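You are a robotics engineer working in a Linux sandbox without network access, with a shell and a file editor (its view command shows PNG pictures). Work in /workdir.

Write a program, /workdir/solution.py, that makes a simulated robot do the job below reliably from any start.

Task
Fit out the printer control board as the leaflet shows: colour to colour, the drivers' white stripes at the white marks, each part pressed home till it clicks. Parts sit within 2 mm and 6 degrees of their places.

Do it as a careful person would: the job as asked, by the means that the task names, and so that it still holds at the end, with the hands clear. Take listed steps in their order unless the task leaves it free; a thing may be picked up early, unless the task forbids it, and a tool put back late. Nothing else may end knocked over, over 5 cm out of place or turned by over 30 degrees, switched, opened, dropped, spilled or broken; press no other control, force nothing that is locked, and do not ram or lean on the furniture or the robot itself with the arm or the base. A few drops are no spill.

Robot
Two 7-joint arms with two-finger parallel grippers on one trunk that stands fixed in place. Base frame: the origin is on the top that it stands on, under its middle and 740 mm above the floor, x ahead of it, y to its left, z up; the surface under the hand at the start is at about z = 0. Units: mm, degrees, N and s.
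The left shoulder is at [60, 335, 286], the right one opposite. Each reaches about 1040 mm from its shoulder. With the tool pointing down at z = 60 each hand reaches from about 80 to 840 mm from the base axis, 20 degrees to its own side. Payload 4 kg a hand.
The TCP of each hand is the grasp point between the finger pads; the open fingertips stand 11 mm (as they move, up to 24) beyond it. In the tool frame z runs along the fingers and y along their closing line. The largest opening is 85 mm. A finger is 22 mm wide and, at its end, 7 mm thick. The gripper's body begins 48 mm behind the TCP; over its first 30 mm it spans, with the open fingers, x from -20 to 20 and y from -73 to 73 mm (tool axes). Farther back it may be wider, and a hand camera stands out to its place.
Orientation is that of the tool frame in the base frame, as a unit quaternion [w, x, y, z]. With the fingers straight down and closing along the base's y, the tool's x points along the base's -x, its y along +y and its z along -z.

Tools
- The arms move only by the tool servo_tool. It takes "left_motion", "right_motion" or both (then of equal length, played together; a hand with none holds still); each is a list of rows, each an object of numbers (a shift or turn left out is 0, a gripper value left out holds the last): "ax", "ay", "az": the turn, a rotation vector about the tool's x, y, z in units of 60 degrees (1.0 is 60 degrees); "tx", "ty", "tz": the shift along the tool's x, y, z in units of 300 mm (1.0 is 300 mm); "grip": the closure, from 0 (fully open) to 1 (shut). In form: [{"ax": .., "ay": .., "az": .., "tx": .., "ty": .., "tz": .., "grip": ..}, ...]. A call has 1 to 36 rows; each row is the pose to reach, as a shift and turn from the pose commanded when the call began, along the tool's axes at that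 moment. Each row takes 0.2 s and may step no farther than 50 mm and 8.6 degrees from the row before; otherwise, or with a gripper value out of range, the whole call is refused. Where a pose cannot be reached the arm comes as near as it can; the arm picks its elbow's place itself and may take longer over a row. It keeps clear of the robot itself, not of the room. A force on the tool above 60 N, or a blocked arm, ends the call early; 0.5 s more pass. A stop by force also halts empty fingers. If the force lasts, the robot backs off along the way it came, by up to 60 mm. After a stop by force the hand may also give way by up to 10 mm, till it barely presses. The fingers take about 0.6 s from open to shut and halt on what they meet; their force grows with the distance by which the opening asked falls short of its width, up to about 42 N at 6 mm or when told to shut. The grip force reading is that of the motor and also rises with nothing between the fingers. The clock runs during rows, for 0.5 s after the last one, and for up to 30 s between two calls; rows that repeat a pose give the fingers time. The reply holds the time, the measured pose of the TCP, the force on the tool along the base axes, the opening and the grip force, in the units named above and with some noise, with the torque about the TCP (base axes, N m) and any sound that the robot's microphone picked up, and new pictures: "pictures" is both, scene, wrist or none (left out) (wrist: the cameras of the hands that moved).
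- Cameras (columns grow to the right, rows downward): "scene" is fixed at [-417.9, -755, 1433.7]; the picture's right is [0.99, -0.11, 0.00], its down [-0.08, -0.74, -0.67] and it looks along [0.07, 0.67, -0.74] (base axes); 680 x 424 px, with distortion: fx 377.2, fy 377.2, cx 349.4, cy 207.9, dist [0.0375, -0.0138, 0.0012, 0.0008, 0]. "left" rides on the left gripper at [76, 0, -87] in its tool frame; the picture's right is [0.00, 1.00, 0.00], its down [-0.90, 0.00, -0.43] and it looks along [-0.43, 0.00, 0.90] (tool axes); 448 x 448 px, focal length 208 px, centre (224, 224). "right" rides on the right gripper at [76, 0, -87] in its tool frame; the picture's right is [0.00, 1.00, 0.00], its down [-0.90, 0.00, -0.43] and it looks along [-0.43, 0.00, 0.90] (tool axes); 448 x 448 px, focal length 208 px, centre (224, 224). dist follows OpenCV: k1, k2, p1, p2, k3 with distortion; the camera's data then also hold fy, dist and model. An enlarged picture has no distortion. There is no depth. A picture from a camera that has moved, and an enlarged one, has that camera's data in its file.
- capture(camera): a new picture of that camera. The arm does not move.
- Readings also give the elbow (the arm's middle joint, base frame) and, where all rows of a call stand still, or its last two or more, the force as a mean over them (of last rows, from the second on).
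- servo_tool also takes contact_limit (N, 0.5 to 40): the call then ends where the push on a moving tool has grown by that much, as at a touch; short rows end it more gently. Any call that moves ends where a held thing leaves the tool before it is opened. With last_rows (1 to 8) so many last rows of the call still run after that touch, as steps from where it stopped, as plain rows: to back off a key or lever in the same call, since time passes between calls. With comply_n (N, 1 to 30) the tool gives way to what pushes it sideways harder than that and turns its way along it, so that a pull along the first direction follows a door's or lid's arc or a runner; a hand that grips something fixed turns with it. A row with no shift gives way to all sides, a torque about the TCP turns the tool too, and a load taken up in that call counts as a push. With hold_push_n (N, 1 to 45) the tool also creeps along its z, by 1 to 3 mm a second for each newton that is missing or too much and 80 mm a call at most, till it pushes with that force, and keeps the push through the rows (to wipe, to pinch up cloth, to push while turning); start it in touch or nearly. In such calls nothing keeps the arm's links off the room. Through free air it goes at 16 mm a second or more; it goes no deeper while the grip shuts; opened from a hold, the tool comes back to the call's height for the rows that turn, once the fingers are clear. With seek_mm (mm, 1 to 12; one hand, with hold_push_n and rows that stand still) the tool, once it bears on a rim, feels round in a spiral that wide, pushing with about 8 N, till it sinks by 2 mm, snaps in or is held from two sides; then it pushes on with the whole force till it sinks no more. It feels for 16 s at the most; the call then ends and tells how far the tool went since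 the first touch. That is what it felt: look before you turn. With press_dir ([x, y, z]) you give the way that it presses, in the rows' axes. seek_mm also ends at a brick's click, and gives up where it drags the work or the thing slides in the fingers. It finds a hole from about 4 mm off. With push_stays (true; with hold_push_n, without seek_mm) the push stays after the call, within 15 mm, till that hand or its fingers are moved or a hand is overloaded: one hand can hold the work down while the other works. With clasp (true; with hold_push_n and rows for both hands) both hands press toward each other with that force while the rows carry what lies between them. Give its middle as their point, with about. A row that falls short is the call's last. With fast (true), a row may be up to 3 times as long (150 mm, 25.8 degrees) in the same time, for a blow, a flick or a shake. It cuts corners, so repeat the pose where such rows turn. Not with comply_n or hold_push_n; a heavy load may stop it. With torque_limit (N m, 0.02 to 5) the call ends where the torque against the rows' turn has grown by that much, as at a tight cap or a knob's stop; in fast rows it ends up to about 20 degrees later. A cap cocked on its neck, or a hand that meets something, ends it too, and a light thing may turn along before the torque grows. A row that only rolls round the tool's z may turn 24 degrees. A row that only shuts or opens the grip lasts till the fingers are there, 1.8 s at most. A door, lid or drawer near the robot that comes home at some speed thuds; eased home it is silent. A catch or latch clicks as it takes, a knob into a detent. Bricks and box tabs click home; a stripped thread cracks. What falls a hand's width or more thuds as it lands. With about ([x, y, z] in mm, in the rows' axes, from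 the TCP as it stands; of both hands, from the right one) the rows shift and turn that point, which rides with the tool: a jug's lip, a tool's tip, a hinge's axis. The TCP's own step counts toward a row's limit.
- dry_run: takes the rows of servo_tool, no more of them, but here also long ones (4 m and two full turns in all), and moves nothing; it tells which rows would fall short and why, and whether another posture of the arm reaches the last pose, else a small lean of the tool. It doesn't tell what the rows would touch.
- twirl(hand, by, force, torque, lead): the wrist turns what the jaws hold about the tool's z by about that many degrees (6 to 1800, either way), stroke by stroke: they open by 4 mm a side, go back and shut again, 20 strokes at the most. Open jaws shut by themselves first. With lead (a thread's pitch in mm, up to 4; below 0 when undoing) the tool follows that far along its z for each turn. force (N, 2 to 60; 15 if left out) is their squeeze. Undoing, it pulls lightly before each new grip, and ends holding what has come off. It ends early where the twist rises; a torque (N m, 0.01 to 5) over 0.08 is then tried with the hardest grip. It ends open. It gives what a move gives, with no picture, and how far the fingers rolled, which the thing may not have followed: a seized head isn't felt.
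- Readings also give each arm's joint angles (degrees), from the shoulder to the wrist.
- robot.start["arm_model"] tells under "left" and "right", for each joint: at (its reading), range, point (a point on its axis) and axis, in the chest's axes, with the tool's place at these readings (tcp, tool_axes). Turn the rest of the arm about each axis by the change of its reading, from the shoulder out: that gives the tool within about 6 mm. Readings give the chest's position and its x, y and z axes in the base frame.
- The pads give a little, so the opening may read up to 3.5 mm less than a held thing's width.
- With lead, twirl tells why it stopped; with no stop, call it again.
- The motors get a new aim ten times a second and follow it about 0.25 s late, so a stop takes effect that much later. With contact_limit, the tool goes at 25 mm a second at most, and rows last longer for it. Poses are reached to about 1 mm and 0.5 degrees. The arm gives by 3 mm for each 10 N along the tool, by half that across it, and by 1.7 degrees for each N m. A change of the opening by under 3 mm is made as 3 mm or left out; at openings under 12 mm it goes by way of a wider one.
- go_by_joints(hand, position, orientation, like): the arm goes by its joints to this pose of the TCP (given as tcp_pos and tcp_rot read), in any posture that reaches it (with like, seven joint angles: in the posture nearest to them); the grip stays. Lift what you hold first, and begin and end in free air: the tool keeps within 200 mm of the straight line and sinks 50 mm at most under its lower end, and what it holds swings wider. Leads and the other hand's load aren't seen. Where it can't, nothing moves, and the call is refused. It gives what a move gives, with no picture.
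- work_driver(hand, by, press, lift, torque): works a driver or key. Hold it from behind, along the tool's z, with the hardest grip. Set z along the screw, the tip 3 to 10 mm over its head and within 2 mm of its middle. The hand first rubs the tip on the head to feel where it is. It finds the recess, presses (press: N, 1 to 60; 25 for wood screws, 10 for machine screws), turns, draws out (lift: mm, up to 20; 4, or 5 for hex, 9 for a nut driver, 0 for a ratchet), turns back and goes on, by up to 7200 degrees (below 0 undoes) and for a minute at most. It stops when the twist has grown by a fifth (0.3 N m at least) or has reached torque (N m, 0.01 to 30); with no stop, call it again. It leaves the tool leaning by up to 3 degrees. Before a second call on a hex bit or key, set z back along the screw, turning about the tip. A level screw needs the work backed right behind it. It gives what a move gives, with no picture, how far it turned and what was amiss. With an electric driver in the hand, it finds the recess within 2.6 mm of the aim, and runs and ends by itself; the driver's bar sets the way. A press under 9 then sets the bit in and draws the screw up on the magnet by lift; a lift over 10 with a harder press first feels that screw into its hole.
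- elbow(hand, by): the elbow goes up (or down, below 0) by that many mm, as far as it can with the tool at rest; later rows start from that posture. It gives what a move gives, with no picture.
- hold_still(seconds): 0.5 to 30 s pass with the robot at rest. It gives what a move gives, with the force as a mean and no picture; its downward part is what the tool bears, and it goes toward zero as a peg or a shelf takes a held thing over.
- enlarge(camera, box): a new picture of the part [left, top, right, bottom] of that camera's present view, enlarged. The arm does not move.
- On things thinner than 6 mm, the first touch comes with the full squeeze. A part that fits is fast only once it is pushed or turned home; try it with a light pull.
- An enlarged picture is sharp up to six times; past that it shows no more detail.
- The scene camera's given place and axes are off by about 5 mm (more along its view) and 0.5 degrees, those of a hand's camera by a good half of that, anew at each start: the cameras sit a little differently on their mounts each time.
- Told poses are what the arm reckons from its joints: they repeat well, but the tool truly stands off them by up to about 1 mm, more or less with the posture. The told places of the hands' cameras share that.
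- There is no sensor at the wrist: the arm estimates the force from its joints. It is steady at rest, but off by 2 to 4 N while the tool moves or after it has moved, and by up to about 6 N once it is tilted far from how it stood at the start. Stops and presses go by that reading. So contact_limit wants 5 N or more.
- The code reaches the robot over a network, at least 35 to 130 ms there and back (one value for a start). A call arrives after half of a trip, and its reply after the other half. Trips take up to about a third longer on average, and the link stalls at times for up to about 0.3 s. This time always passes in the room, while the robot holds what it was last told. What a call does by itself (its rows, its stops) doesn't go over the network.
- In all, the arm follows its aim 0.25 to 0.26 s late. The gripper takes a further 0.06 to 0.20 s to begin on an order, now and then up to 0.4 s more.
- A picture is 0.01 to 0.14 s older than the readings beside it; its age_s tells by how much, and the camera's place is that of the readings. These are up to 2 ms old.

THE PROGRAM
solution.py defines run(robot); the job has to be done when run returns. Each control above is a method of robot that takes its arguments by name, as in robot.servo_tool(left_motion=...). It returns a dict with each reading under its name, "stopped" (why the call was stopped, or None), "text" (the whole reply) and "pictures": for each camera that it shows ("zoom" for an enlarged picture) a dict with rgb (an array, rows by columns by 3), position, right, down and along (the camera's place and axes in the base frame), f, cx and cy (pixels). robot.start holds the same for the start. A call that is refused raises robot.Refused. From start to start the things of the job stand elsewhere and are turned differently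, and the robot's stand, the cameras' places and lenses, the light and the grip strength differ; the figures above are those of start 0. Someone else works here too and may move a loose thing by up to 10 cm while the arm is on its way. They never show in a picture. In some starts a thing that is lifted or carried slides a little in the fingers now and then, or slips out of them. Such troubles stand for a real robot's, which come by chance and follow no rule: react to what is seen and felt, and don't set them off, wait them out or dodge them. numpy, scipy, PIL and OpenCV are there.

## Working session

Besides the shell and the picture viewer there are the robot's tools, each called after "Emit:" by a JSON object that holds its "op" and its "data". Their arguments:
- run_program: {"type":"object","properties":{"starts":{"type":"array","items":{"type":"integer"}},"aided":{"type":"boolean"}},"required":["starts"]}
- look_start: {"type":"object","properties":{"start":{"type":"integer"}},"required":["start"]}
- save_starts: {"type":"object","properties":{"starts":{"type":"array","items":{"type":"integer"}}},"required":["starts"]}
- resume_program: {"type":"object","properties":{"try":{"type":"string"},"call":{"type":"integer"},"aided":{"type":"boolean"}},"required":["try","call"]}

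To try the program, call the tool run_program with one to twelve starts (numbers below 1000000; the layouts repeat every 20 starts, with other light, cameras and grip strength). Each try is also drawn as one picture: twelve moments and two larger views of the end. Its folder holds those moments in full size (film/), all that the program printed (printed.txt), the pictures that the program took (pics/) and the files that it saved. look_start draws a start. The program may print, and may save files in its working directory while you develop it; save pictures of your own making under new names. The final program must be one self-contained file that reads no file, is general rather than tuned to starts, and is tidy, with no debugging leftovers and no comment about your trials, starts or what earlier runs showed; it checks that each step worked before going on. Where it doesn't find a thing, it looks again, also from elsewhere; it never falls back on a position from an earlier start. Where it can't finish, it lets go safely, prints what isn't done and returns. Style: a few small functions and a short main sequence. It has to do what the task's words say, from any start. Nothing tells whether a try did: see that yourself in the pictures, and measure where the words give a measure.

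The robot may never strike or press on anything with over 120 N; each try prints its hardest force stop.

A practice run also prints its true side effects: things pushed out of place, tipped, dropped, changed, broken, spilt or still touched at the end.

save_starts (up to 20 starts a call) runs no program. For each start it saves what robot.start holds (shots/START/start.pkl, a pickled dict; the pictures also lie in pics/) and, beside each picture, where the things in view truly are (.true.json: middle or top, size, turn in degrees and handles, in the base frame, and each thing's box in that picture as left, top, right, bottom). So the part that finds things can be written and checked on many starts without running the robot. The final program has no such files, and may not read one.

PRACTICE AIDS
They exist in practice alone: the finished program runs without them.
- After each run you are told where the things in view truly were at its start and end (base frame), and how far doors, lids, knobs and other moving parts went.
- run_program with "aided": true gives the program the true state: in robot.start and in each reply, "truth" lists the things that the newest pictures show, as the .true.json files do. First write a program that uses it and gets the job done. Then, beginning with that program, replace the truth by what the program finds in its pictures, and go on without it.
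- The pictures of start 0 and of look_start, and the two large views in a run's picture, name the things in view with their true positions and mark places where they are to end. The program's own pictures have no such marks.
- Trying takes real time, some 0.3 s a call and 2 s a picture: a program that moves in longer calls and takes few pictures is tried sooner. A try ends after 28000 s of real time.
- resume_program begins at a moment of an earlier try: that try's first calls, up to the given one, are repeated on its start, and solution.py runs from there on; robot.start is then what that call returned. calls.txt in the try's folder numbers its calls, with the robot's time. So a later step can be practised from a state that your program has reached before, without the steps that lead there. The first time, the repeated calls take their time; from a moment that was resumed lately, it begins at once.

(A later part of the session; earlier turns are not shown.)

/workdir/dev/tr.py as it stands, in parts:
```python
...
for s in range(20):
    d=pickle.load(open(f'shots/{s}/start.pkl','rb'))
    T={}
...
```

View /workdir/runs/002_start1/pics/000_left.png

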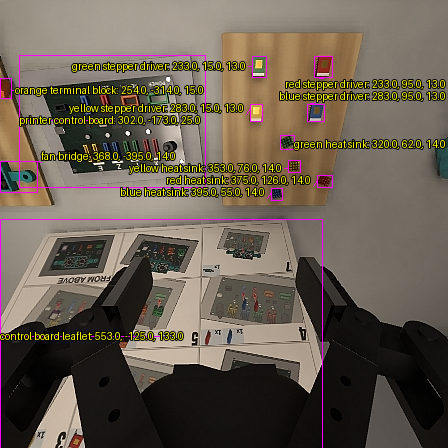

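```bash
cd /workdir; cat > dev/mont.py <<'E'
import pickle,numpy as np,cv2
rows=[]
for s in (6,9,12,13,16,3):
    d=pickle.load(open(f'shots/{s}/start.pkl','rb'))
    p=d['pictures']
    sc=p['scene']['rgb']
    print(s,sc.shape,d['left_tcp_pos'],d['right_tcp_pos'],d['left_tcp_rot'],d['right_tcp_rot'],d['chest axes'],p['left']['rgb'].shape)
    sc=cv2.resize(sc,(int(sc.shape[1]*280/sc.shape[0]),280))
    im=np.hstack([sc,cv2.resize(p['right']['rgb'][:280],(448,280)),cv2.resize(p['left']['rgb'][:280],(448,280))]).copy()
    cv2.putText(im,str(s),(5,25),0,1,(255,255,0),2)
    rows.append(im)
cv2.imwrite(f'dev/m.png',np.vstack(rows)[:,:,::-1])
E
python3 dev/mont.py
```

```text
6 (424, 680, 3) [469.7, 273.2, 260.0] [446.5, -110.8, 326.9] [0.001, 0.0, 1.0, -0.001] [0.0, 0.0, 1.0, 0.0] [[1.0, 0.0, 0.0], [0.0, 1.0, 0.0], [0.0, 0.0, 1.0]] (448, 448, 3)
9 (424, 680, 3) [459.4, 290.8, 251.0] [455.6, -60.2, 272.6] [0.001, 0.0, 1.0, 0.0] [0.0, 0.0, 1.0, 0.0] [[1.0, 0.0, 0.0], [0.0, 1.0, 0.0], [0.0, 0.0, 1.0]] (448, 448, 3)
12 (424, 680, 3) [475.2, 350.6, 277.2] [449.1, -97.4, 254.7] [0.0, 0.0, 1.0, 0.001] [0.0, 0.001, 1.0, 0.0] [[1.0, 0.0, 0.0], [0.0, 1.0, 0.0], [0.0, 0.0, 1.0]] (448, 448, 3)
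13 (424, 680, 3) [411.0, 473.7, 289.8] [375.0, 27.1, 305.5] [0.0, -0.001, 1.0, 0.001] [0.0, -0.002, 1.0, 0.0] [[1.0, 0.0, 0.0], [0.0, 1.0, 0.0], [0.0, 0.0, 1.0]] (448, 448, 3)
16 (424, 680, 3) [375.4, -23.7, 239.2] [427.0, -459.6, 346.5] [0.0, 0.0, 1.0, 0.0] [0.002, -0.001, 1.0, 0.0] [[1.0, 0.0, 0.0], [0.0, 1.0, 0.0], [0.0, 0.0, 1.0]] (448, 448, 3)
3 (424, 680, 3) [374.2, -41.1, 332.5] [425.3, -620.6, 271.1] [0.0, 0.0, 1.0, 0.0] [0.0, 0.0, 1.0, 0.0] [[1.0, 0.0, 0.0], [0.0, 1.0, 0.0], [0.0, 0.0, 1.0]] (448, 448, 3)
```

View /workdir/dev/m.png

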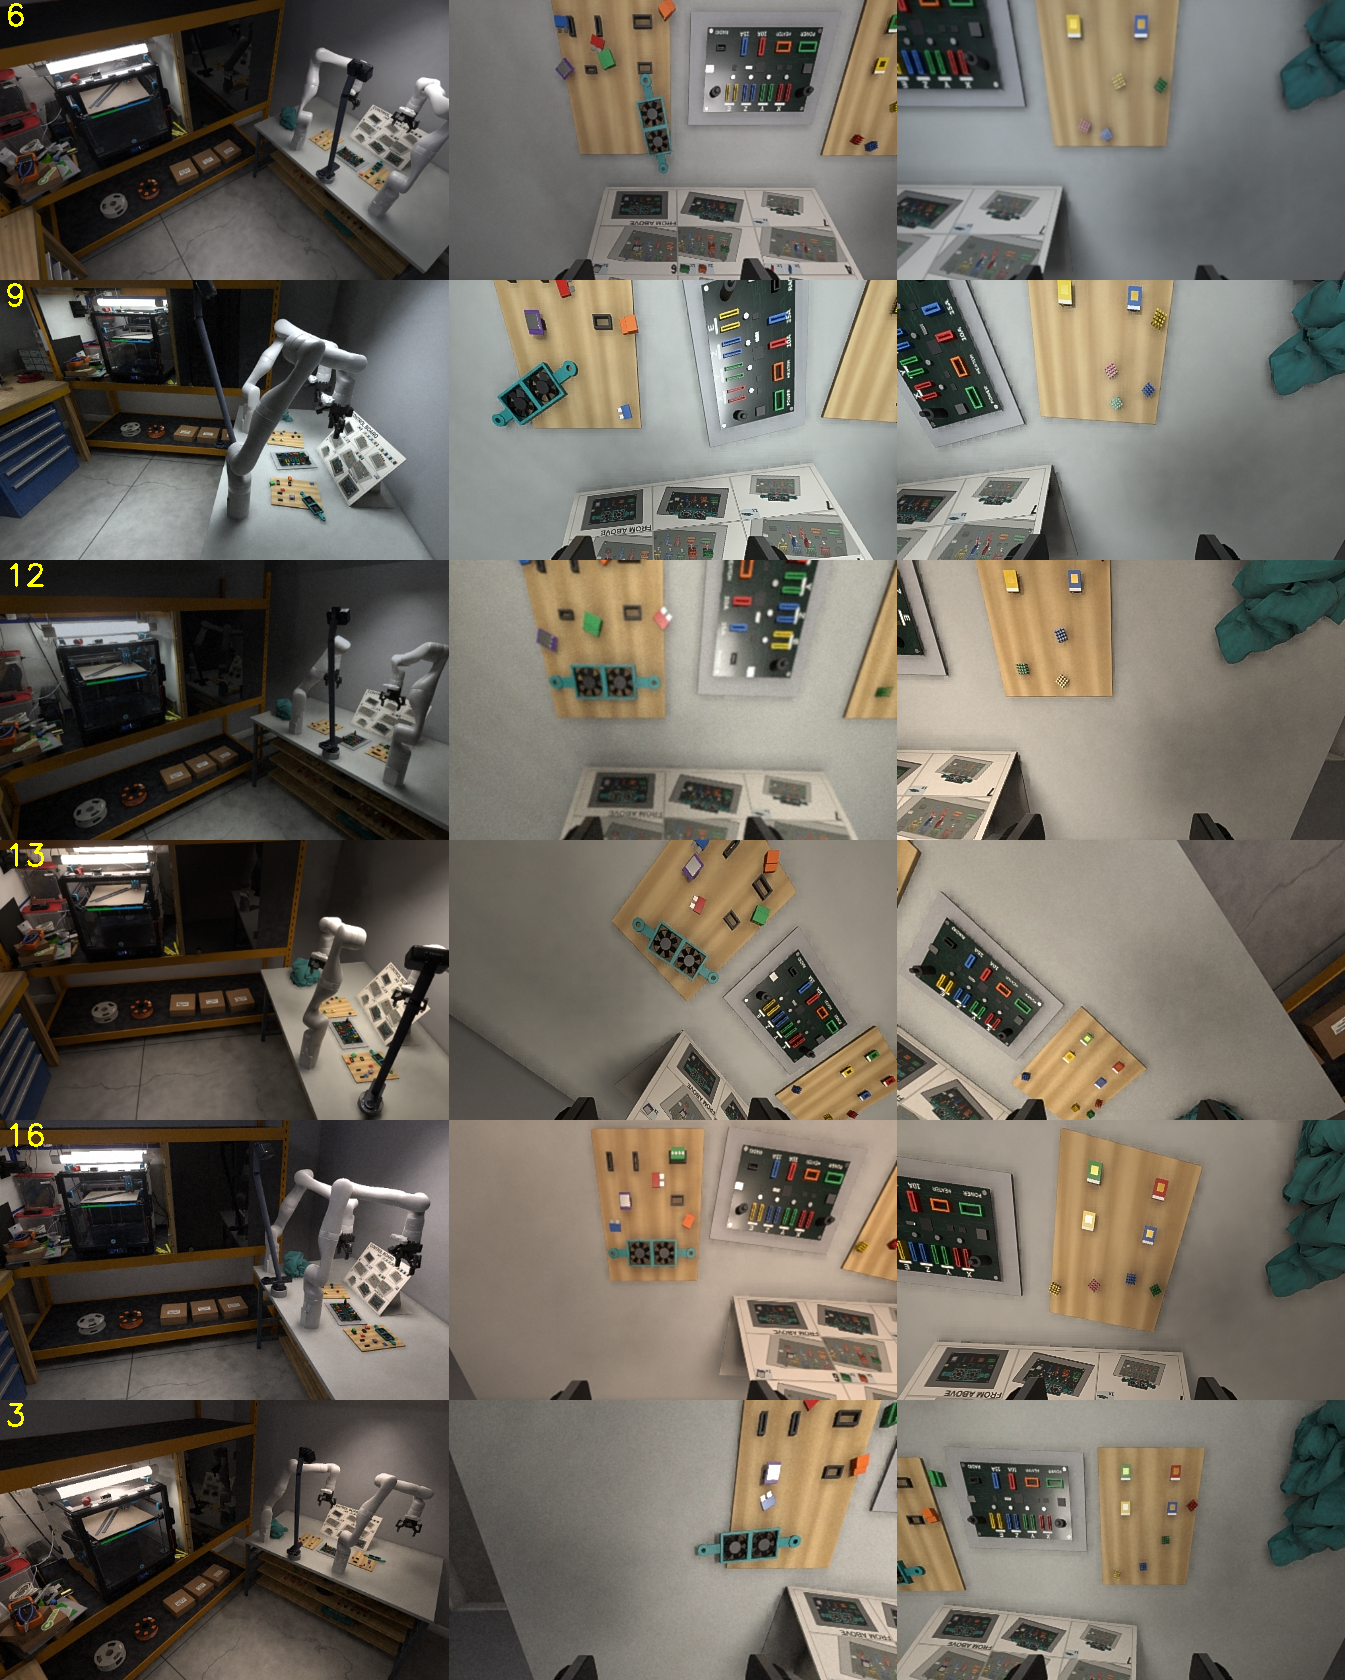

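```bash
cd /workdir; cat > dev/lib0.py <<'E'
import numpy as np, cv2, pickle, json
from scipy.spatial.transform import Rotation as Rot
def q2R(q): return Rot.from_quat([q[1],q[2],q[3],q[0]]).as_matrix()
def Rz(a): return Rot.from_euler('z',a,degrees=True).as_matrix()
def Ry(a): return Rot.from_euler('y',a,degrees=True).as_matrix()
def Rx(a): return Rot.from_euler('x',a,degrees=True).as_matrix()
DOWN=np.diag([-1.,1,-1])
class Arm:
    def __init__(s,robot,side):
        s.r=robot; s.side=side; s.take(robot.start); s.p=s.mp.copy(); s.R=s.mR.copy()
    def take(s,o):
        s.o=o; s.mp=np.array(o[s.side+'_tcp_pos'],float); s.mR=q2R(o[s.side+'_tcp_rot'])
        s.w=o[s.side+'_grip_width']; s.F=np.array(o[s.side+'_wrist_force'])
    def rows(s,p,R,step=40,astep=8,grip=None,n=1):
        d=s.R.T@(np.array(p,float)-s.p); rv=Rot.from_matrix(s.R.T@R).as_rotvec(degrees=True)
        n=max(n,int(np.ceil(np.linalg.norm(d)/step)),int(np.ceil(np.linalg.norm(rv)/astep)))
        rows=[]
        for i in range(1,n+1):
            t=d*i/n/300; a=rv*i/n/60
            row=dict(tx=float(t[0]),ty=float(t[1]),tz=float(t[2]),ax=float(a[0]),ay=float(a[1]),az=float(a[2]))
            if grip is not None: row['grip']=float(grip)
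            rows.append(row)
        return rows
    def go(s,p=None,R=None,step=40,astep=8,grip=None,n=1,hold=0,**kw):
        p=s.p if p is None else np.array(p,float); R=s.R if R is None else R
        rows=s.rows(p,R,step,astep,grip,n); rows+= [rows[-1]]*hold
        o=s.r.servo_tool(**{s.side+'_motion':rows},**kw); s.take(o)
        if o['stopped']: s.p=s.mp.copy(); s.R=s.mR.copy(); print('stopped',o['stopped'])
        else: s.p=p.copy(); s.R=R.copy()
        return o
    def campose(s,target,dist,R,):
        c=np.array([76,0,-87.]); al=np.array([-.4305,0,.9026])
        return np.array(target,float)-R@al*dist-R@c
def save(name,pic,extra=None):
    cv2.imwrite(name+'.png',np.asarray(pic['rgb'])[:,:,::-1])
    json.dump({**{k:(v if not isinstance(v,np.ndarray) else v.tolist()) for k,v in pic.items() if k!='rgb'},**(extra or {})},open(name+'.json','w'))
E
cat dev/lib0.py > solution.py; cat >> solution.py <<'E'
def run(robot):
    print(robot.start.keys()); print(robot.start.get('truth'))
    L=Arm(robot,'left'); Rr=Arm(robot,'right')
    Rr.go([350,-500,300],DOWN)
    R=Rz(4)@Ry(-50)@DOWN
    L.go([380,-120,300],R)
    o=L.go([400,-140,330],R)
    print(o['text'])
    o=robot.capture(camera='left'); print(o['text']); save('leaf',o['pictures']['left'])
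    for i,b in enumerate([[60,0,390,300],[60,0,230,150],[220,0,390,150],[60,130,230,280],[220,130,390,280]]):
        o=robot.enlarge(camera='left',box=b); save(f'leaf{i}',o['pictures']['zoom']); print(o['text'], o['pictures']['zoom']['rgb'].shape)
E
```

```text
(no output)
```

Emit:
{"op": "run_program", "data": {"starts": [1], "aided": true}}

```text
start 1: the program ran to its end; ended at 5 s after 9 calls; force stops 0; side effects: none; picture: runs/003_start1/film.png
truly, at the start (base frame, mm): printer control board middle [302.0, -173.0, 25.0], turned -85.0 degrees; red stepper driver middle [233.0, 95.0, 13.0], turned -90.0 degrees; green stepper driver middle [233.0, 15.0, 13.0], turned -90.0 degrees; blue stepper driver middle [283.0, 95.0, 13.0], turned -90.0 degrees; yellow stepper driver middle [283.0, 15.0, 13.0], turned -90.0 degrees; red heat sink middle [375.0, 126.0, 14.0], turned 162.0 degrees; green heat sink middle [320.0, 62.0, 14.0], turned -153.0 degrees; blue heat sink middle [395.0, 55.0, 14.0], turned -164.0 degrees; yellow heat sink middle [353.0, 76.0, 14.0], turned -82.0 degrees; red fuse middle [200.0, -393.0, 11.0], turned -179.0 degrees; blue fuse middle [238.0, -455.0, 19.0], turned -90.0 degrees; green terminal block middle [201.0, -319.0, 15.0], turned -35.0 degrees; orange terminal block middle [254.0, -314.0, 15.0], turned -107.0 degrees; radio module middle [290.0, -435.0, 17.0], turned -90.0 degrees; fan bridge middle [368.0, -395.0, 14.0], turned -90.0 degrees; control board leaflet middle [553.0, -125.0, 133.0], turned -86.0 degrees
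truly, at the end (base frame, mm): printer control board middle [302.0, -173.0, 25.0], turned -85.0 degrees; green stepper driver middle [233.0, 15.0, 13.0], turned -90.0 degrees; blue stepper driver middle [283.0, 95.0, 13.0], turned -90.0 degrees; yellow stepper driver middle [283.0, 15.0, 13.0], turned -90.0 degrees; green heat sink middle [320.0, 62.0, 14.0], turned -153.0 degrees; blue heat sink middle [395.0, 55.0, 14.0], turned -164.0 degrees; yellow heat sink middle [353.0, 76.0, 14.0], turned -82.0 degrees; red fuse middle [200.0, -393.0, 11.0], turned -179.0 degrees; blue fuse middle [238.0, -455.0, 19.0], turned -90.0 degrees; green terminal block middle [201.0, -319.0, 15.0], turned -35.0 degrees; orange terminal block middle [254.0, -314.0, 15.0], turned -107.0 degrees; radio module middle [290.0, -435.0, 17.0], turned -90.0 degrees; fan bridge middle [368.0, -395.0, 14.0], turned -90.0 degrees; control board leaflet middle [553.0, -125.0, 133.0], turned -86.0 degrees; fuse parts board middle [308.0, -395.0, 8.0], turned -90.0 degrees; driver parts board middle [308.0, 55.0, 8.0], turned -90.0 degrees
.0]}, {'name': 'green heat sink', 'centre': [320.0, 62.0, 14.0], 'size': [13.0, 13.0, 12.0], 'yaw': -153.0, 'tilt': 0, 'foot_top_z': [8.0, 20.0]}, {'name': 'blue heat sink', 'centre': [395.0, 55.0, 14.0], 'size': [13.0, 13.0, 12.0], 'yaw': -164.0, 'tilt': 0, 'foot_top_z': [8.0, 20.0]}, {'name': 'yellow heat sink', 'centre': [353.0, 76.0, 14.0], 'size': [13.0, 13.0, 12.0], 'yaw': -82.0, 'tilt': 0, 'foot_top_z': [8.0, 20.0]}, {'name': 'red fuse', 'centre': [200.0, -393.0, 11.0], 'size': [5.0, 19.0, 19.0], 'yaw': -179.0, 'tilt': 90, 'foot_top_z': [8.0, 13.0]}, {'name': 'blue fuse', 'centre': [238.0, -455.0, 19.0], 'size': [5.0, 19.0, 19.0], 'yaw': -90.0, 'tilt':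 0, 'foot_top_z': [10.0, 29.0]}, {'name': 'green terminal block', 'centre': [201.0, -319.0, 15.0], 'size': [20.0, 13.0, 20.0], 'yaw': -35.0, 'tilt': 90, 'foot_top_z': [8.0, 21.0]}, {'name': 'orange terminal block', 'centre': [254.0, -314.0, 15.0], 'size': [15.0, 13.0, 20.0], 'yaw': -107.0, 'tilt': 90, 'foot_top_z': [8.0, 21.0]}, {'name': 'radio module', 'centre': [290.0, -435.0, 17.0], 'size': [18.0, 24.0, 14.0], 'yaw': -90.0, 'tilt': 0, 'foot_top_z': [10.0, 24.0]}, {'name': 'fan bridge', 'centre': [368.0, -395.0, 14.0], 'size': [158.0, 44.0, 12.0], 'yaw': -90.0, 'tilt': 0, 'foot_top_z': [8.0, 20.0]}, {'name': 'control board leaflet', 'centre': [553.0, -125.0, 133.0], 'size': [420.0, 193.0, 265.0], 'yaw': -86.0, 'tilt': 0, 'foot_top_z': [0.0, 265.0]}]
t: 4.0
left_tcp_pos: [399.7, -139.6, 329.7]
left_tcp_rot: [0.421, -0.032, 0.906, 0.015]
left_wrist_force: [-1.0, -1.2, -3.7]
left_wrist_torque: [0.04, -0.58, 0.19]
left_grip_width: 85.3
left_grip_force: 0.1
left_joint angles: [85.1, 29.6, 11.6, 83.6, 48.4, 65.6, 80.3]
left_elbow: [82.9, 123.1, 650.9]
right_tcp_pos: [349.7, -499.9, 300.4]
right_tcp_rot: [0.001, 0.001, 1.0, 0.001]
right_wrist_force: [1.1, 0.1, -0.6]
right_wrist_torque: [0.0, 0.08, 0.02]
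right_grip_width: 85.3
right_grip_force: 0.0
right_joint angles: [9.6, 5.1, 44.4, 103.8, -3.8, 72.5, -144.2]
right_elbow: [102.0, -330.1, 705.1]
left joints allow a turn about the tool's z of: [100.0, -260.0]
chest position: [-0.0, -0.1, 285.7]
chest axes: [[1.0, 0.0, 0.0], [0.0, 1.0, 0.0], [0.0, 0.0, 1.0]]
taken
1.36 times; it has an f, cx and cy of its own (448, 448, 3)
2.64 times; it has an f, cx and cy of its own (448, 448, 3)
2.64 times; it has an f, cx and cy of its own (448, 448, 3)
2.64 times; it has an f, cx and cy of its own (448, 448, 3)
2.64 times; it has an f, cx and cy of its own (448, 448, 3)
```

```bash
cd /workdir; ls runs/003_start1 runs/003_start1/*/; cat runs/003_start1/calls.txt; python3 -c "
import cv2,numpy as np
d='runs/003_start1/'
ims=[cv2.imread(d+n+'.png')[::-1,::-1] for n in ['leaf','leaf0','leaf1','leaf2','leaf3','leaf4']]
cv2.imwrite('dev/m.png',np.vstack([np.hstack(ims[:3]),np.hstack(ims[3:])]))"
```

```text
runs/003_start1:
calls.txt
film
film.png
leaf.json
leaf.png
leaf0.json
leaf0.png
leaf1.json
leaf1.png
leaf2.json
leaf2.png
leaf3.json
leaf3.png
leaf4.json
leaf4.png
pics
printed.txt
solution.py

runs/003_start1/film/:
00_0s.png
01_0s.png
02_0s.png
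03_0s.png
04_0s.png
05_0s.png
06_5s.png
07_5s.png
08_5s.png
09_5s.png
10_5s.png
11_5s.png

runs/003_start1/pics/:
000_left.json
000_left.png
000_right.json
000_right.png
000_scene.json
000_scene.png
004_left.json
004_left.png
005_zoom.json
005_zoom.png
006_zoom.json
006_zoom.png
007_zoom.json
007_zoom.png
008_zoom.json
008_zoom.png
009_zoom.json
009_zoom.png
1 1.0 s servo_tool
2 3.0 s servo_tool
3 4.0 s servo_tool
4 4.2 s capture
5 4.3 s enlarge
6 4.4 s enlarge
7 4.5 s enlarge
8 4.7 s enlarge
9 4.8 s enlarge
```

View /workdir/dev/m.png

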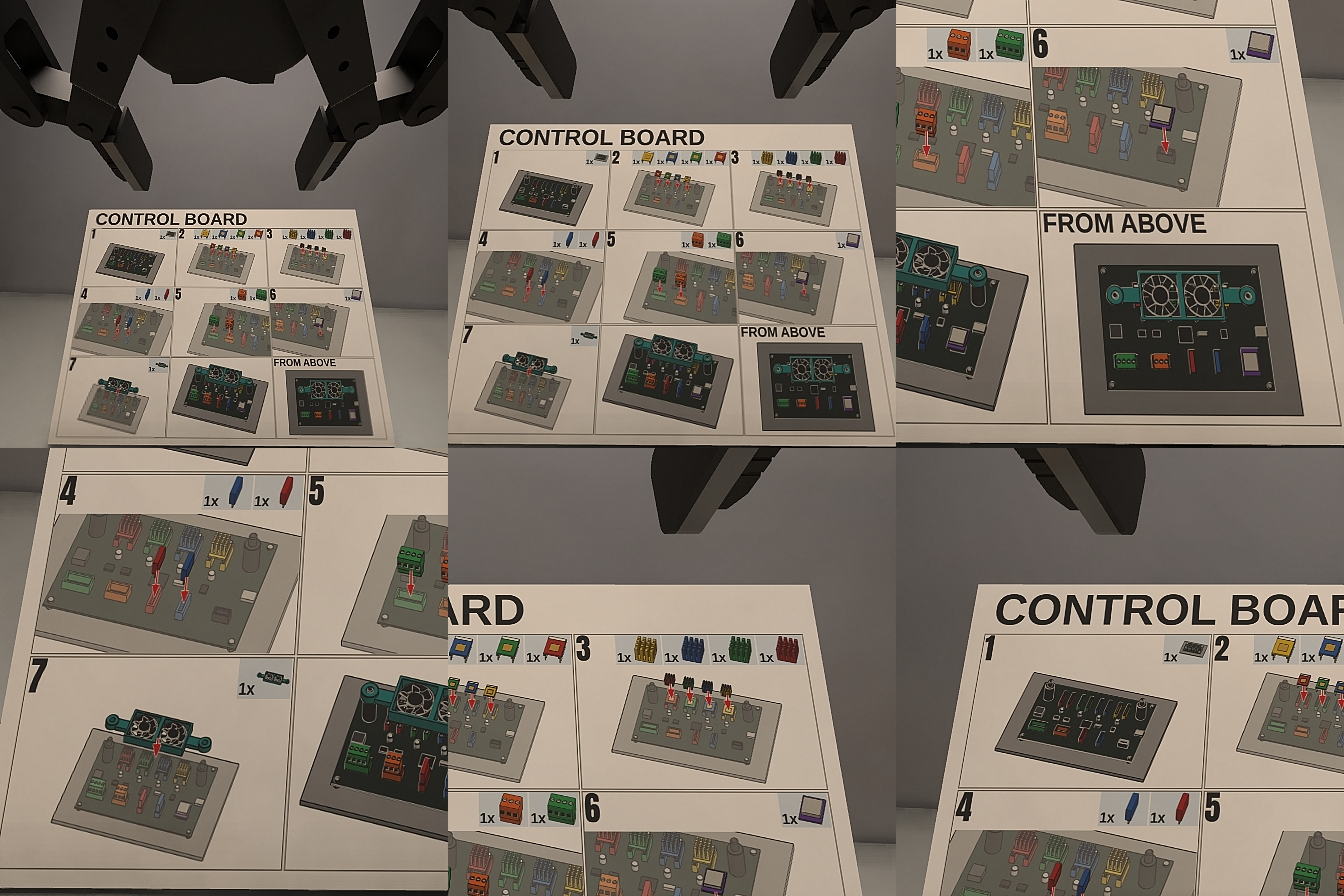

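```bash
cd /workdir; cat dev/lib0.py > solution.py; cat >> solution.py <<'E'
def proj(pic,P):
    d=np.array(P,float)-pic['position']; z=d@pic['along']
    return np.array([pic['cx']+pic['f']*(d@pic['right'])/z,pic['cy']+pic['f']*(d@pic['down'])/z])
def zoom(robot,A,P,half,name):
    pic=robot.capture(camera=A.side)['pictures'][A.side]
    u,v=proj(pic,P)
    o=robot.enlarge(camera=A.side,box=[float(u-half),float(v-half),float(u+half),float(v+half)]); save(name,o['pictures']['zoom'])
def run(robot):
    L=Arm(robot,'left'); Rr=Arm(robot,'right')
    Rr.go([350,-500,300],DOWN)
    R=Rz(4)@Ry(-50)@DOWN
    L.go([380,-120,300],R)
    o=L.go([400,-140,330],R)
    for i,(u,v) in enumerate([(229,187),(137,187),(325,120),(225,120),(128,120),(338,45),(228,48),(118,45)]):
        h=40
        o=robot.enlarge(camera='left',box=[u-h,v-h,u+h,v+h]); save(f'leaf{i}',o['pictures']['zoom'])
    L.go([350,-100,250],DOWN)
    V=Ry(25.5)@DOWN
    L.go(L.campose([302,-173,10],220,V),V)
    zoom(robot,L,[302,-173,10],110,'board')
    for i,(dx,dy) in enumerate([(-30,-50),(-30,0),(-30,50),(30,-50),(30,0),(30,50)]):
        zoom(robot,L,[302+dx,-173+dy,10],37,f'board{i}')
    L.go([300,50,200],DOWN)
    L.go(L.campose([258,55,10],170,DOWN),DOWN)
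    zoom(robot,L,[283,95,13],25,'drv0'); zoom(robot,L,[320,62,13],25,'hs0')
    for n,P in (('fuse',[200,-393,11]),('bfuse',[238,-455,19]),('gtb',[201,-319,15]),('otb',[254,-314,15]),('radio',[290,-435,17]),('fan',[368,-395,14]),('fanend',[368,-330,14])):
        for j,R in enumerate((Ry(-15)@DOWN,Rz(90)@Ry(-15)@DOWN)):
            Rr.go(Rr.campose(P,170,R),R)
            zoom(robot,Rr,P,110 if n=='fan' else 30,f'{n}{j}')
E
```

```text
(no output)
```

Emit:
{"op": "run_program", "data": {"starts": [1]}}

```text
start 1: the program ran to its end; ended at 63 s after 75 calls; force stops 0; side effects: none; picture: runs/004_start1/film.png
truly, at the start (base frame, mm): printer control board middle [302.0, -173.0, 25.0], turned -85.0 degrees; red stepper driver middle [233.0, 95.0, 13.0], turned -90.0 degrees; green stepper driver middle [233.0, 15.0, 13.0], turned -90.0 degrees; blue stepper driver middle [283.0, 95.0, 13.0], turned -90.0 degrees; yellow stepper driver middle [283.0, 15.0, 13.0], turned -90.0 degrees; red heat sink middle [375.0, 126.0, 14.0], turned 162.0 degrees; green heat sink middle [320.0, 62.0, 14.0], turned -153.0 degrees; blue heat sink middle [395.0, 55.0, 14.0], turned -164.0 degrees; yellow heat sink middle [353.0, 76.0, 14.0], turned -82.0 degrees; red fuse middle [200.0, -393.0, 11.0], turned -179.0 degrees; blue fuse middle [238.0, -455.0, 19.0], turned -90.0 degrees; green terminal block middle [201.0, -319.0, 15.0], turned -35.0 degrees; orange terminal block middle [254.0, -314.0, 15.0], turned -107.0 degrees; radio module middle [290.0, -435.0, 17.0], turned -90.0 degrees; fan bridge middle [368.0, -395.0, 14.0], turned -90.0 degrees; control board leaflet middle [553.0, -125.0, 133.0], turned -86.0 degrees
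truly, at the end (base frame, mm): printer control board middle [302.0, -173.0, 25.0], turned -85.0 degrees; red stepper driver middle [233.0, 95.0, 13.0], turned -90.0 degrees; green stepper driver middle [233.0, 15.0, 13.0], turned -90.0 degrees; blue stepper driver middle [283.0, 95.0, 13.0], turned -90.0 degrees; yellow stepper driver middle [283.0, 15.0, 13.0], turned -90.0 degrees; red heat sink middle [375.0, 126.0, 14.0], turned 162.0 degrees; green heat sink middle [320.0, 62.0, 14.0], turned -153.0 degrees; blue heat sink middle [395.0, 55.0, 14.0], turned -164.0 degrees; yellow heat sink middle [353.0, 76.0, 14.0], turned -82.0 degrees; red fuse middle [200.0, -393.0, 11.0], turned -179.0 degrees; blue fuse middle [238.0, -455.0, 19.0], turned -90.0 degrees; green terminal block middle [201.0, -319.0, 15.0], turned -35.0 degrees; orange terminal block middle [254.0, -314.0, 15.0], turned -107.0 degrees; radio module middle [290.0, -435.0, 17.0], turned -90.0 degrees; fan bridge middle [368.0, -395.0, 14.0], turned -90.0 degrees; driver parts board middle [308.0, 55.0, 8.0], turned -90.0 degrees
```

```bash
cd /workdir; cat > dev/mm.py <<'E'
import cv2,numpy as np,sys,glob
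# usage: mm.py out cols size flip files...
out,cols,size,flip=sys.argv[1],int(sys.argv[2]),int(sys.argv[3]),int(sys.argv[4])
ims=[]
for f in sys.argv[5:]:
    im=cv2.imread(f)
    if im is None: continue
    if flip: im=im[::-1,::-1]
    s=size/max(im.shape[:2]); im=cv2.resize(im,None,fx=s,fy=s,interpolation=cv2.INTER_CUBIC if s>1 else cv2.INTER_AREA)
    im=np.pad(im,((0,size-im.shape[0]),(0,size-im.shape[1]),(0,0))).copy()
    cv2.putText(im,f.split('/')[-1][:-4],(3,12),0,.45,(0,255,255),1); ims.append(im)
while len(ims)%cols: ims.append(np.zeros_like(ims[0]))
cv2.imwrite(out,np.vstack([np.hstack(ims[i:i+cols]) for i in range(0,len(ims),cols)]))
E
d=runs/004_start1; python3 dev/mm.py dev/m.png 4 448 1 $d/leaf?.png; python3 dev/mm.py dev/m2.png 3 448 1 $d/board?.png $d/board.png $d/drv0.png $d/hs0.png;  python3 dev/mm.py dev/m3.png 4 400 1 $d/{fuse,bfuse,gtb,otb,radio,fan,fanend}?.png
```

```text
(no output)
```

View /workdir/dev/m.png

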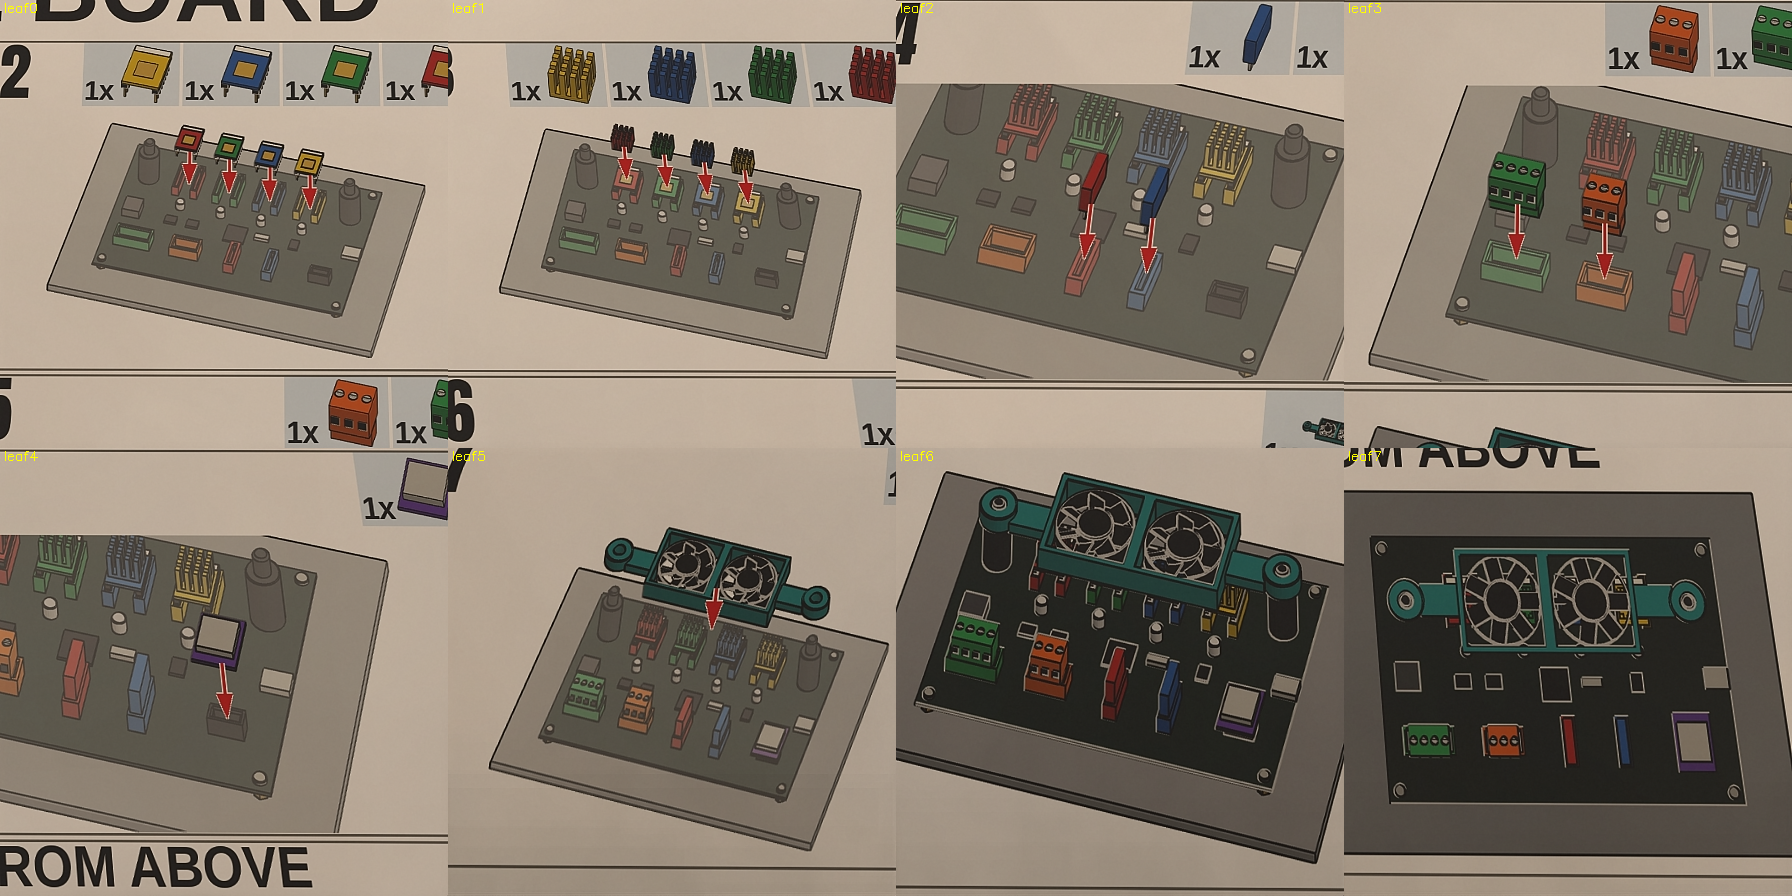

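View /workdir/dev/m2.png

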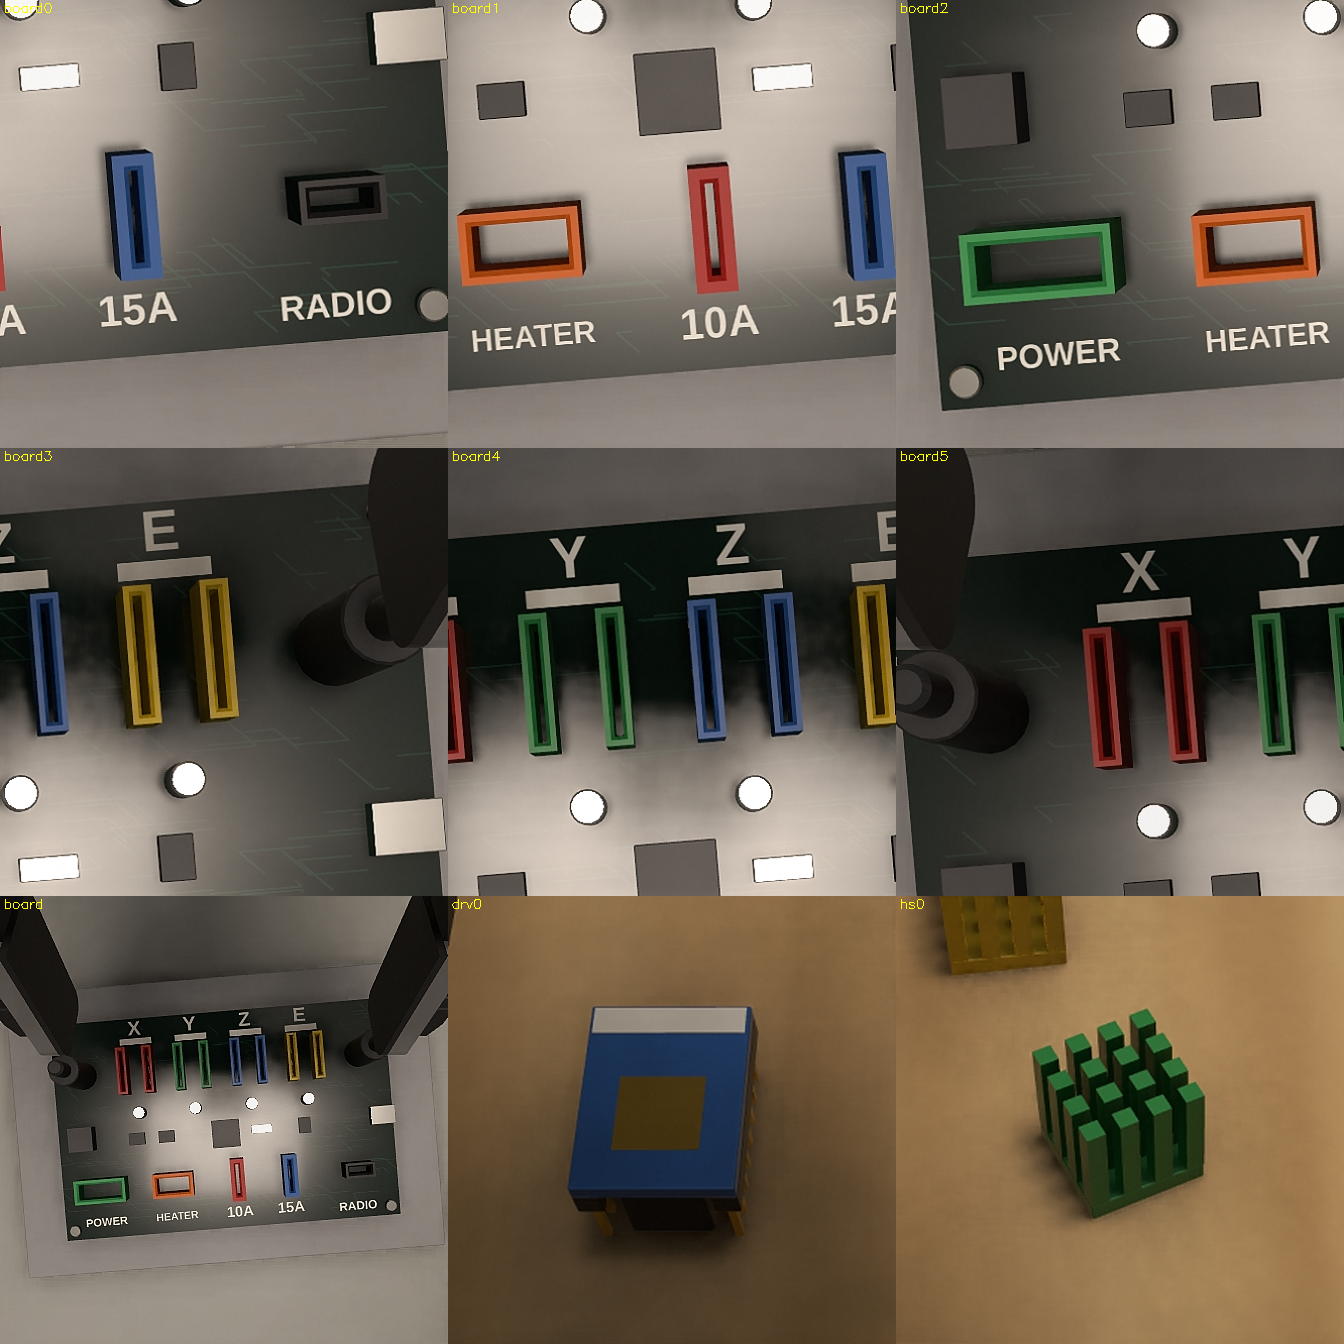

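View /workdir/dev/m3.png

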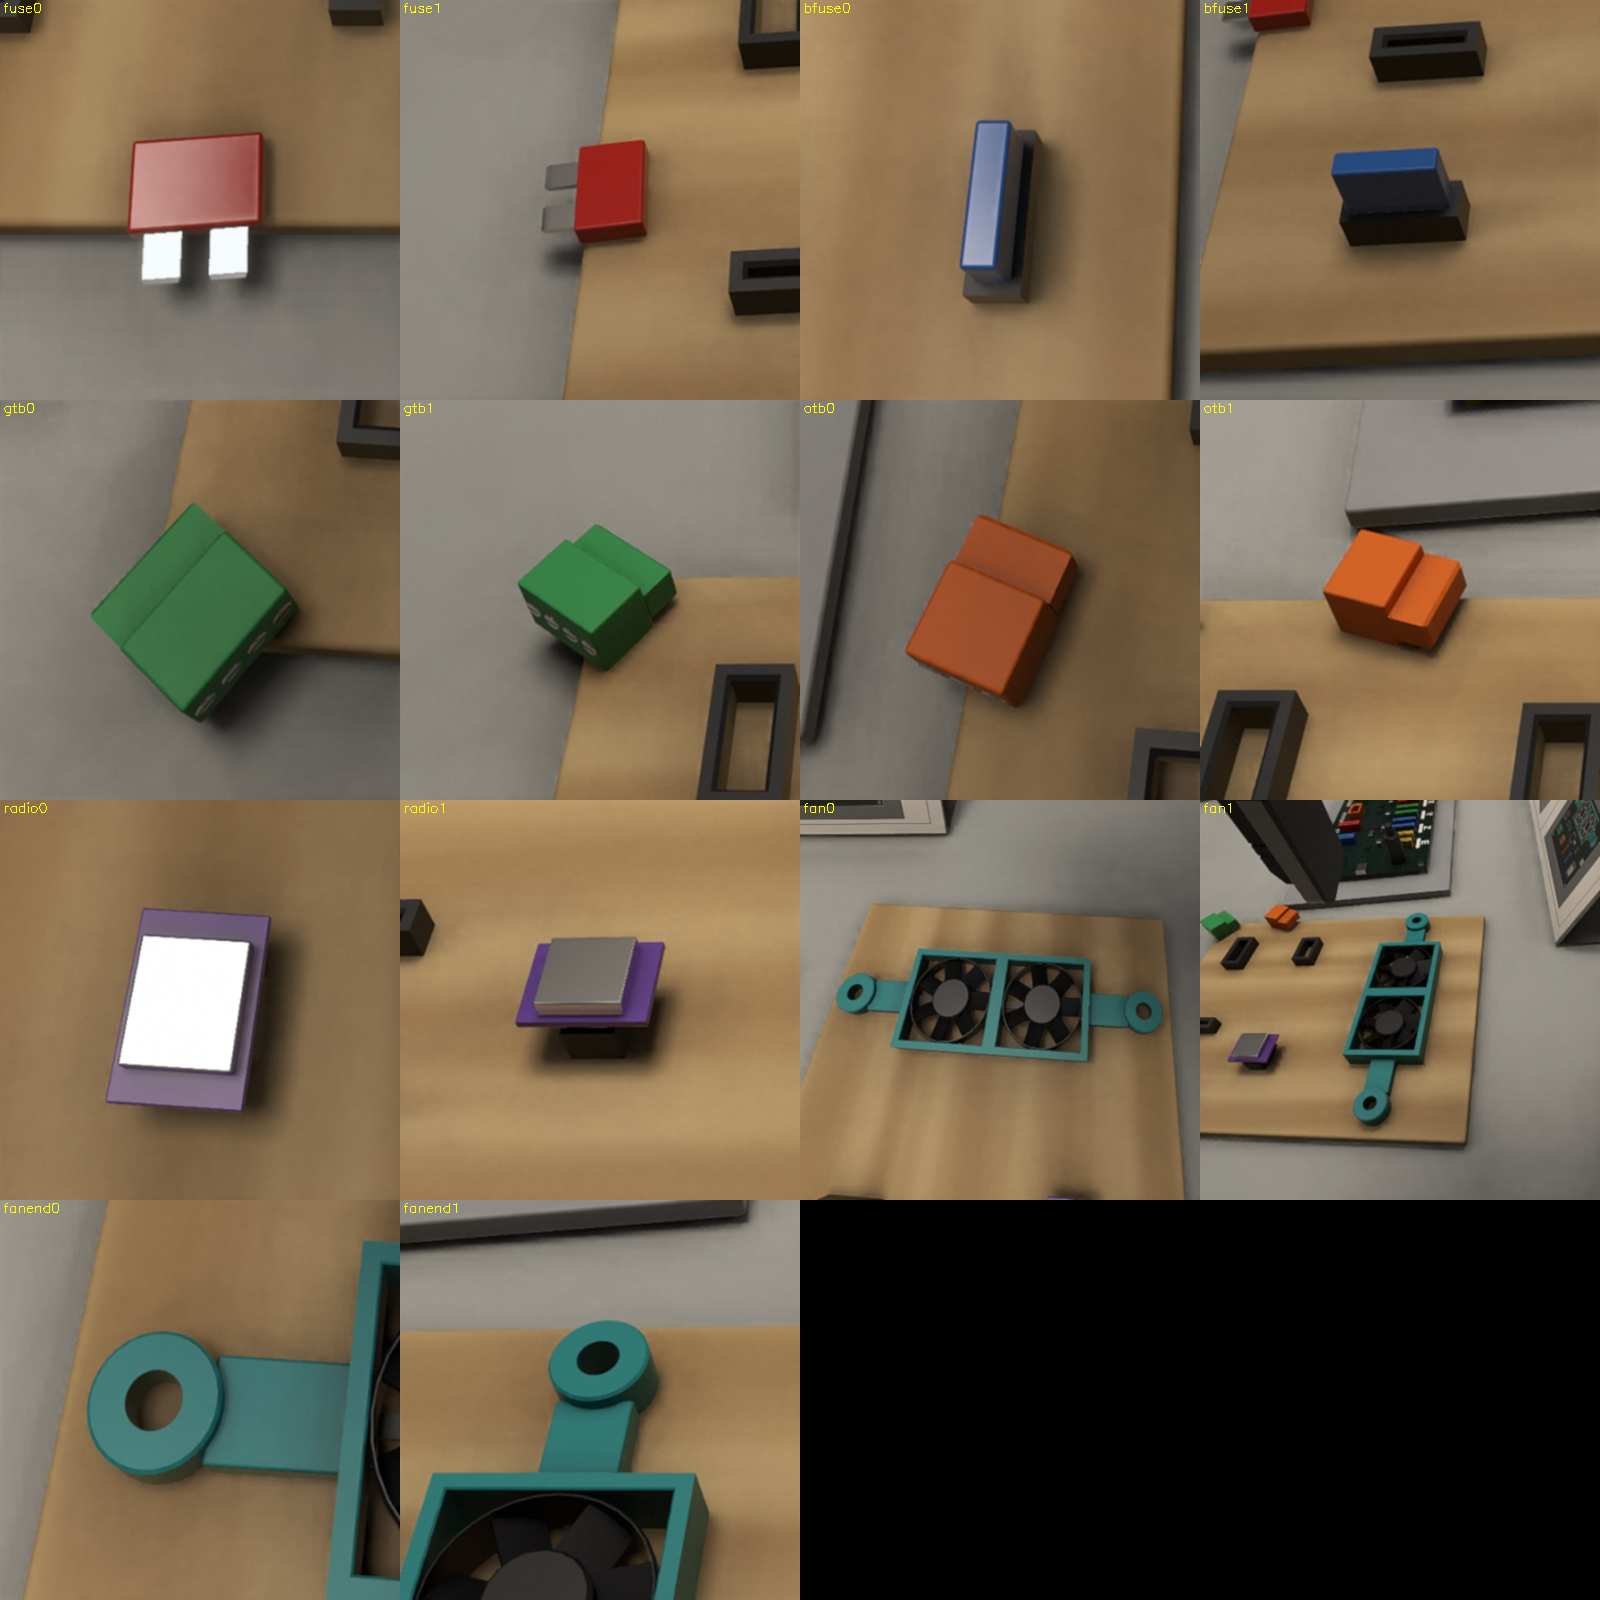

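```bash
cd /workdir; cat dev/lib0.py > solution.py; cat >> solution.py <<'E'
def proj(pic,P):
    d=np.array(P,float)-pic['position']; z=d@pic['along']
    return np.array([pic['cx']+pic['f']*(d@pic['right'])/z,pic['cy']+pic['f']*(d@pic['down'])/z])
def zoom(robot,A,P,half,name,pic=None):
    pic=pic or robot.capture(camera=A.side)['pictures'][A.side]
    u,v=proj(pic,P)
    o=robot.enlarge(camera=A.side,box=[float(u-half),float(v-half),float(u+half),float(v+half)])
    save(name,o['pictures']['zoom'],{k:A.o[k] for k in A.o if 'tcp' in k or 'width' in k})
    return pic
def run(robot):
    L=Arm(robot,'left'); Rr=Arm(robot,'right')
    o=robot.dry_run(left_motion=[dict(tx=.5),dict(tx=.5,ty=1),dict(tx=.5,ty=1,az=3)]); print(o.keys(),o['text'])
    # touch tests
    L.go([330,230,100],DOWN)
    for g in (0,.2,.4,.6,.7,.8,.85,.9,.95,1):
        L.go([330,230,35],DOWN,grip=g,hold=3)
        L.go(p=[330,230,26.5],hold=2)
        w=L.w; F0=L.F; p0=L.mp
        o=L.go([330,230,0],step=2,contact_limit=6)
        a=(L.mp.copy(),L.F.copy())
        o=robot.hold_still(seconds=.5); L.take(o)
        print('g',g,'w',w,'p0',p0,'F0',F0,'stop',a,'then',L.mp,L.F,o['left_grip_force'],o['t'])
    print(o['text'])
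    L.go([330,230,150],DOWN,grip=0)
    # look at the right gripper with the left camera
    R=Rz(-90)@Ry(-64.5)@DOWN
    Rr.go([300,-330,200],DOWN)
    L.go([300,-20,250],Rz(-90)@DOWN)
    L.go(L.campose([280,-330,260],300,R),R)
    print(L.o['text'])
    for j,yaw in enumerate((0,90)):
        for g in (0,.75,1):
            o=Rr.go(R=Rz(yaw)@DOWN,grip=g,hold=3); L.take(o)
            zoom(robot,L,[300,-330,260],85,f'grip{j}_{int(g*100)}')
    zoom(robot,L,[300,-330,200],37,f'griptip')
    print(L.o['text'])
    save('scene',robot.capture(camera='scene')['pictures']['scene'])
E
```

```text
(no output)
```

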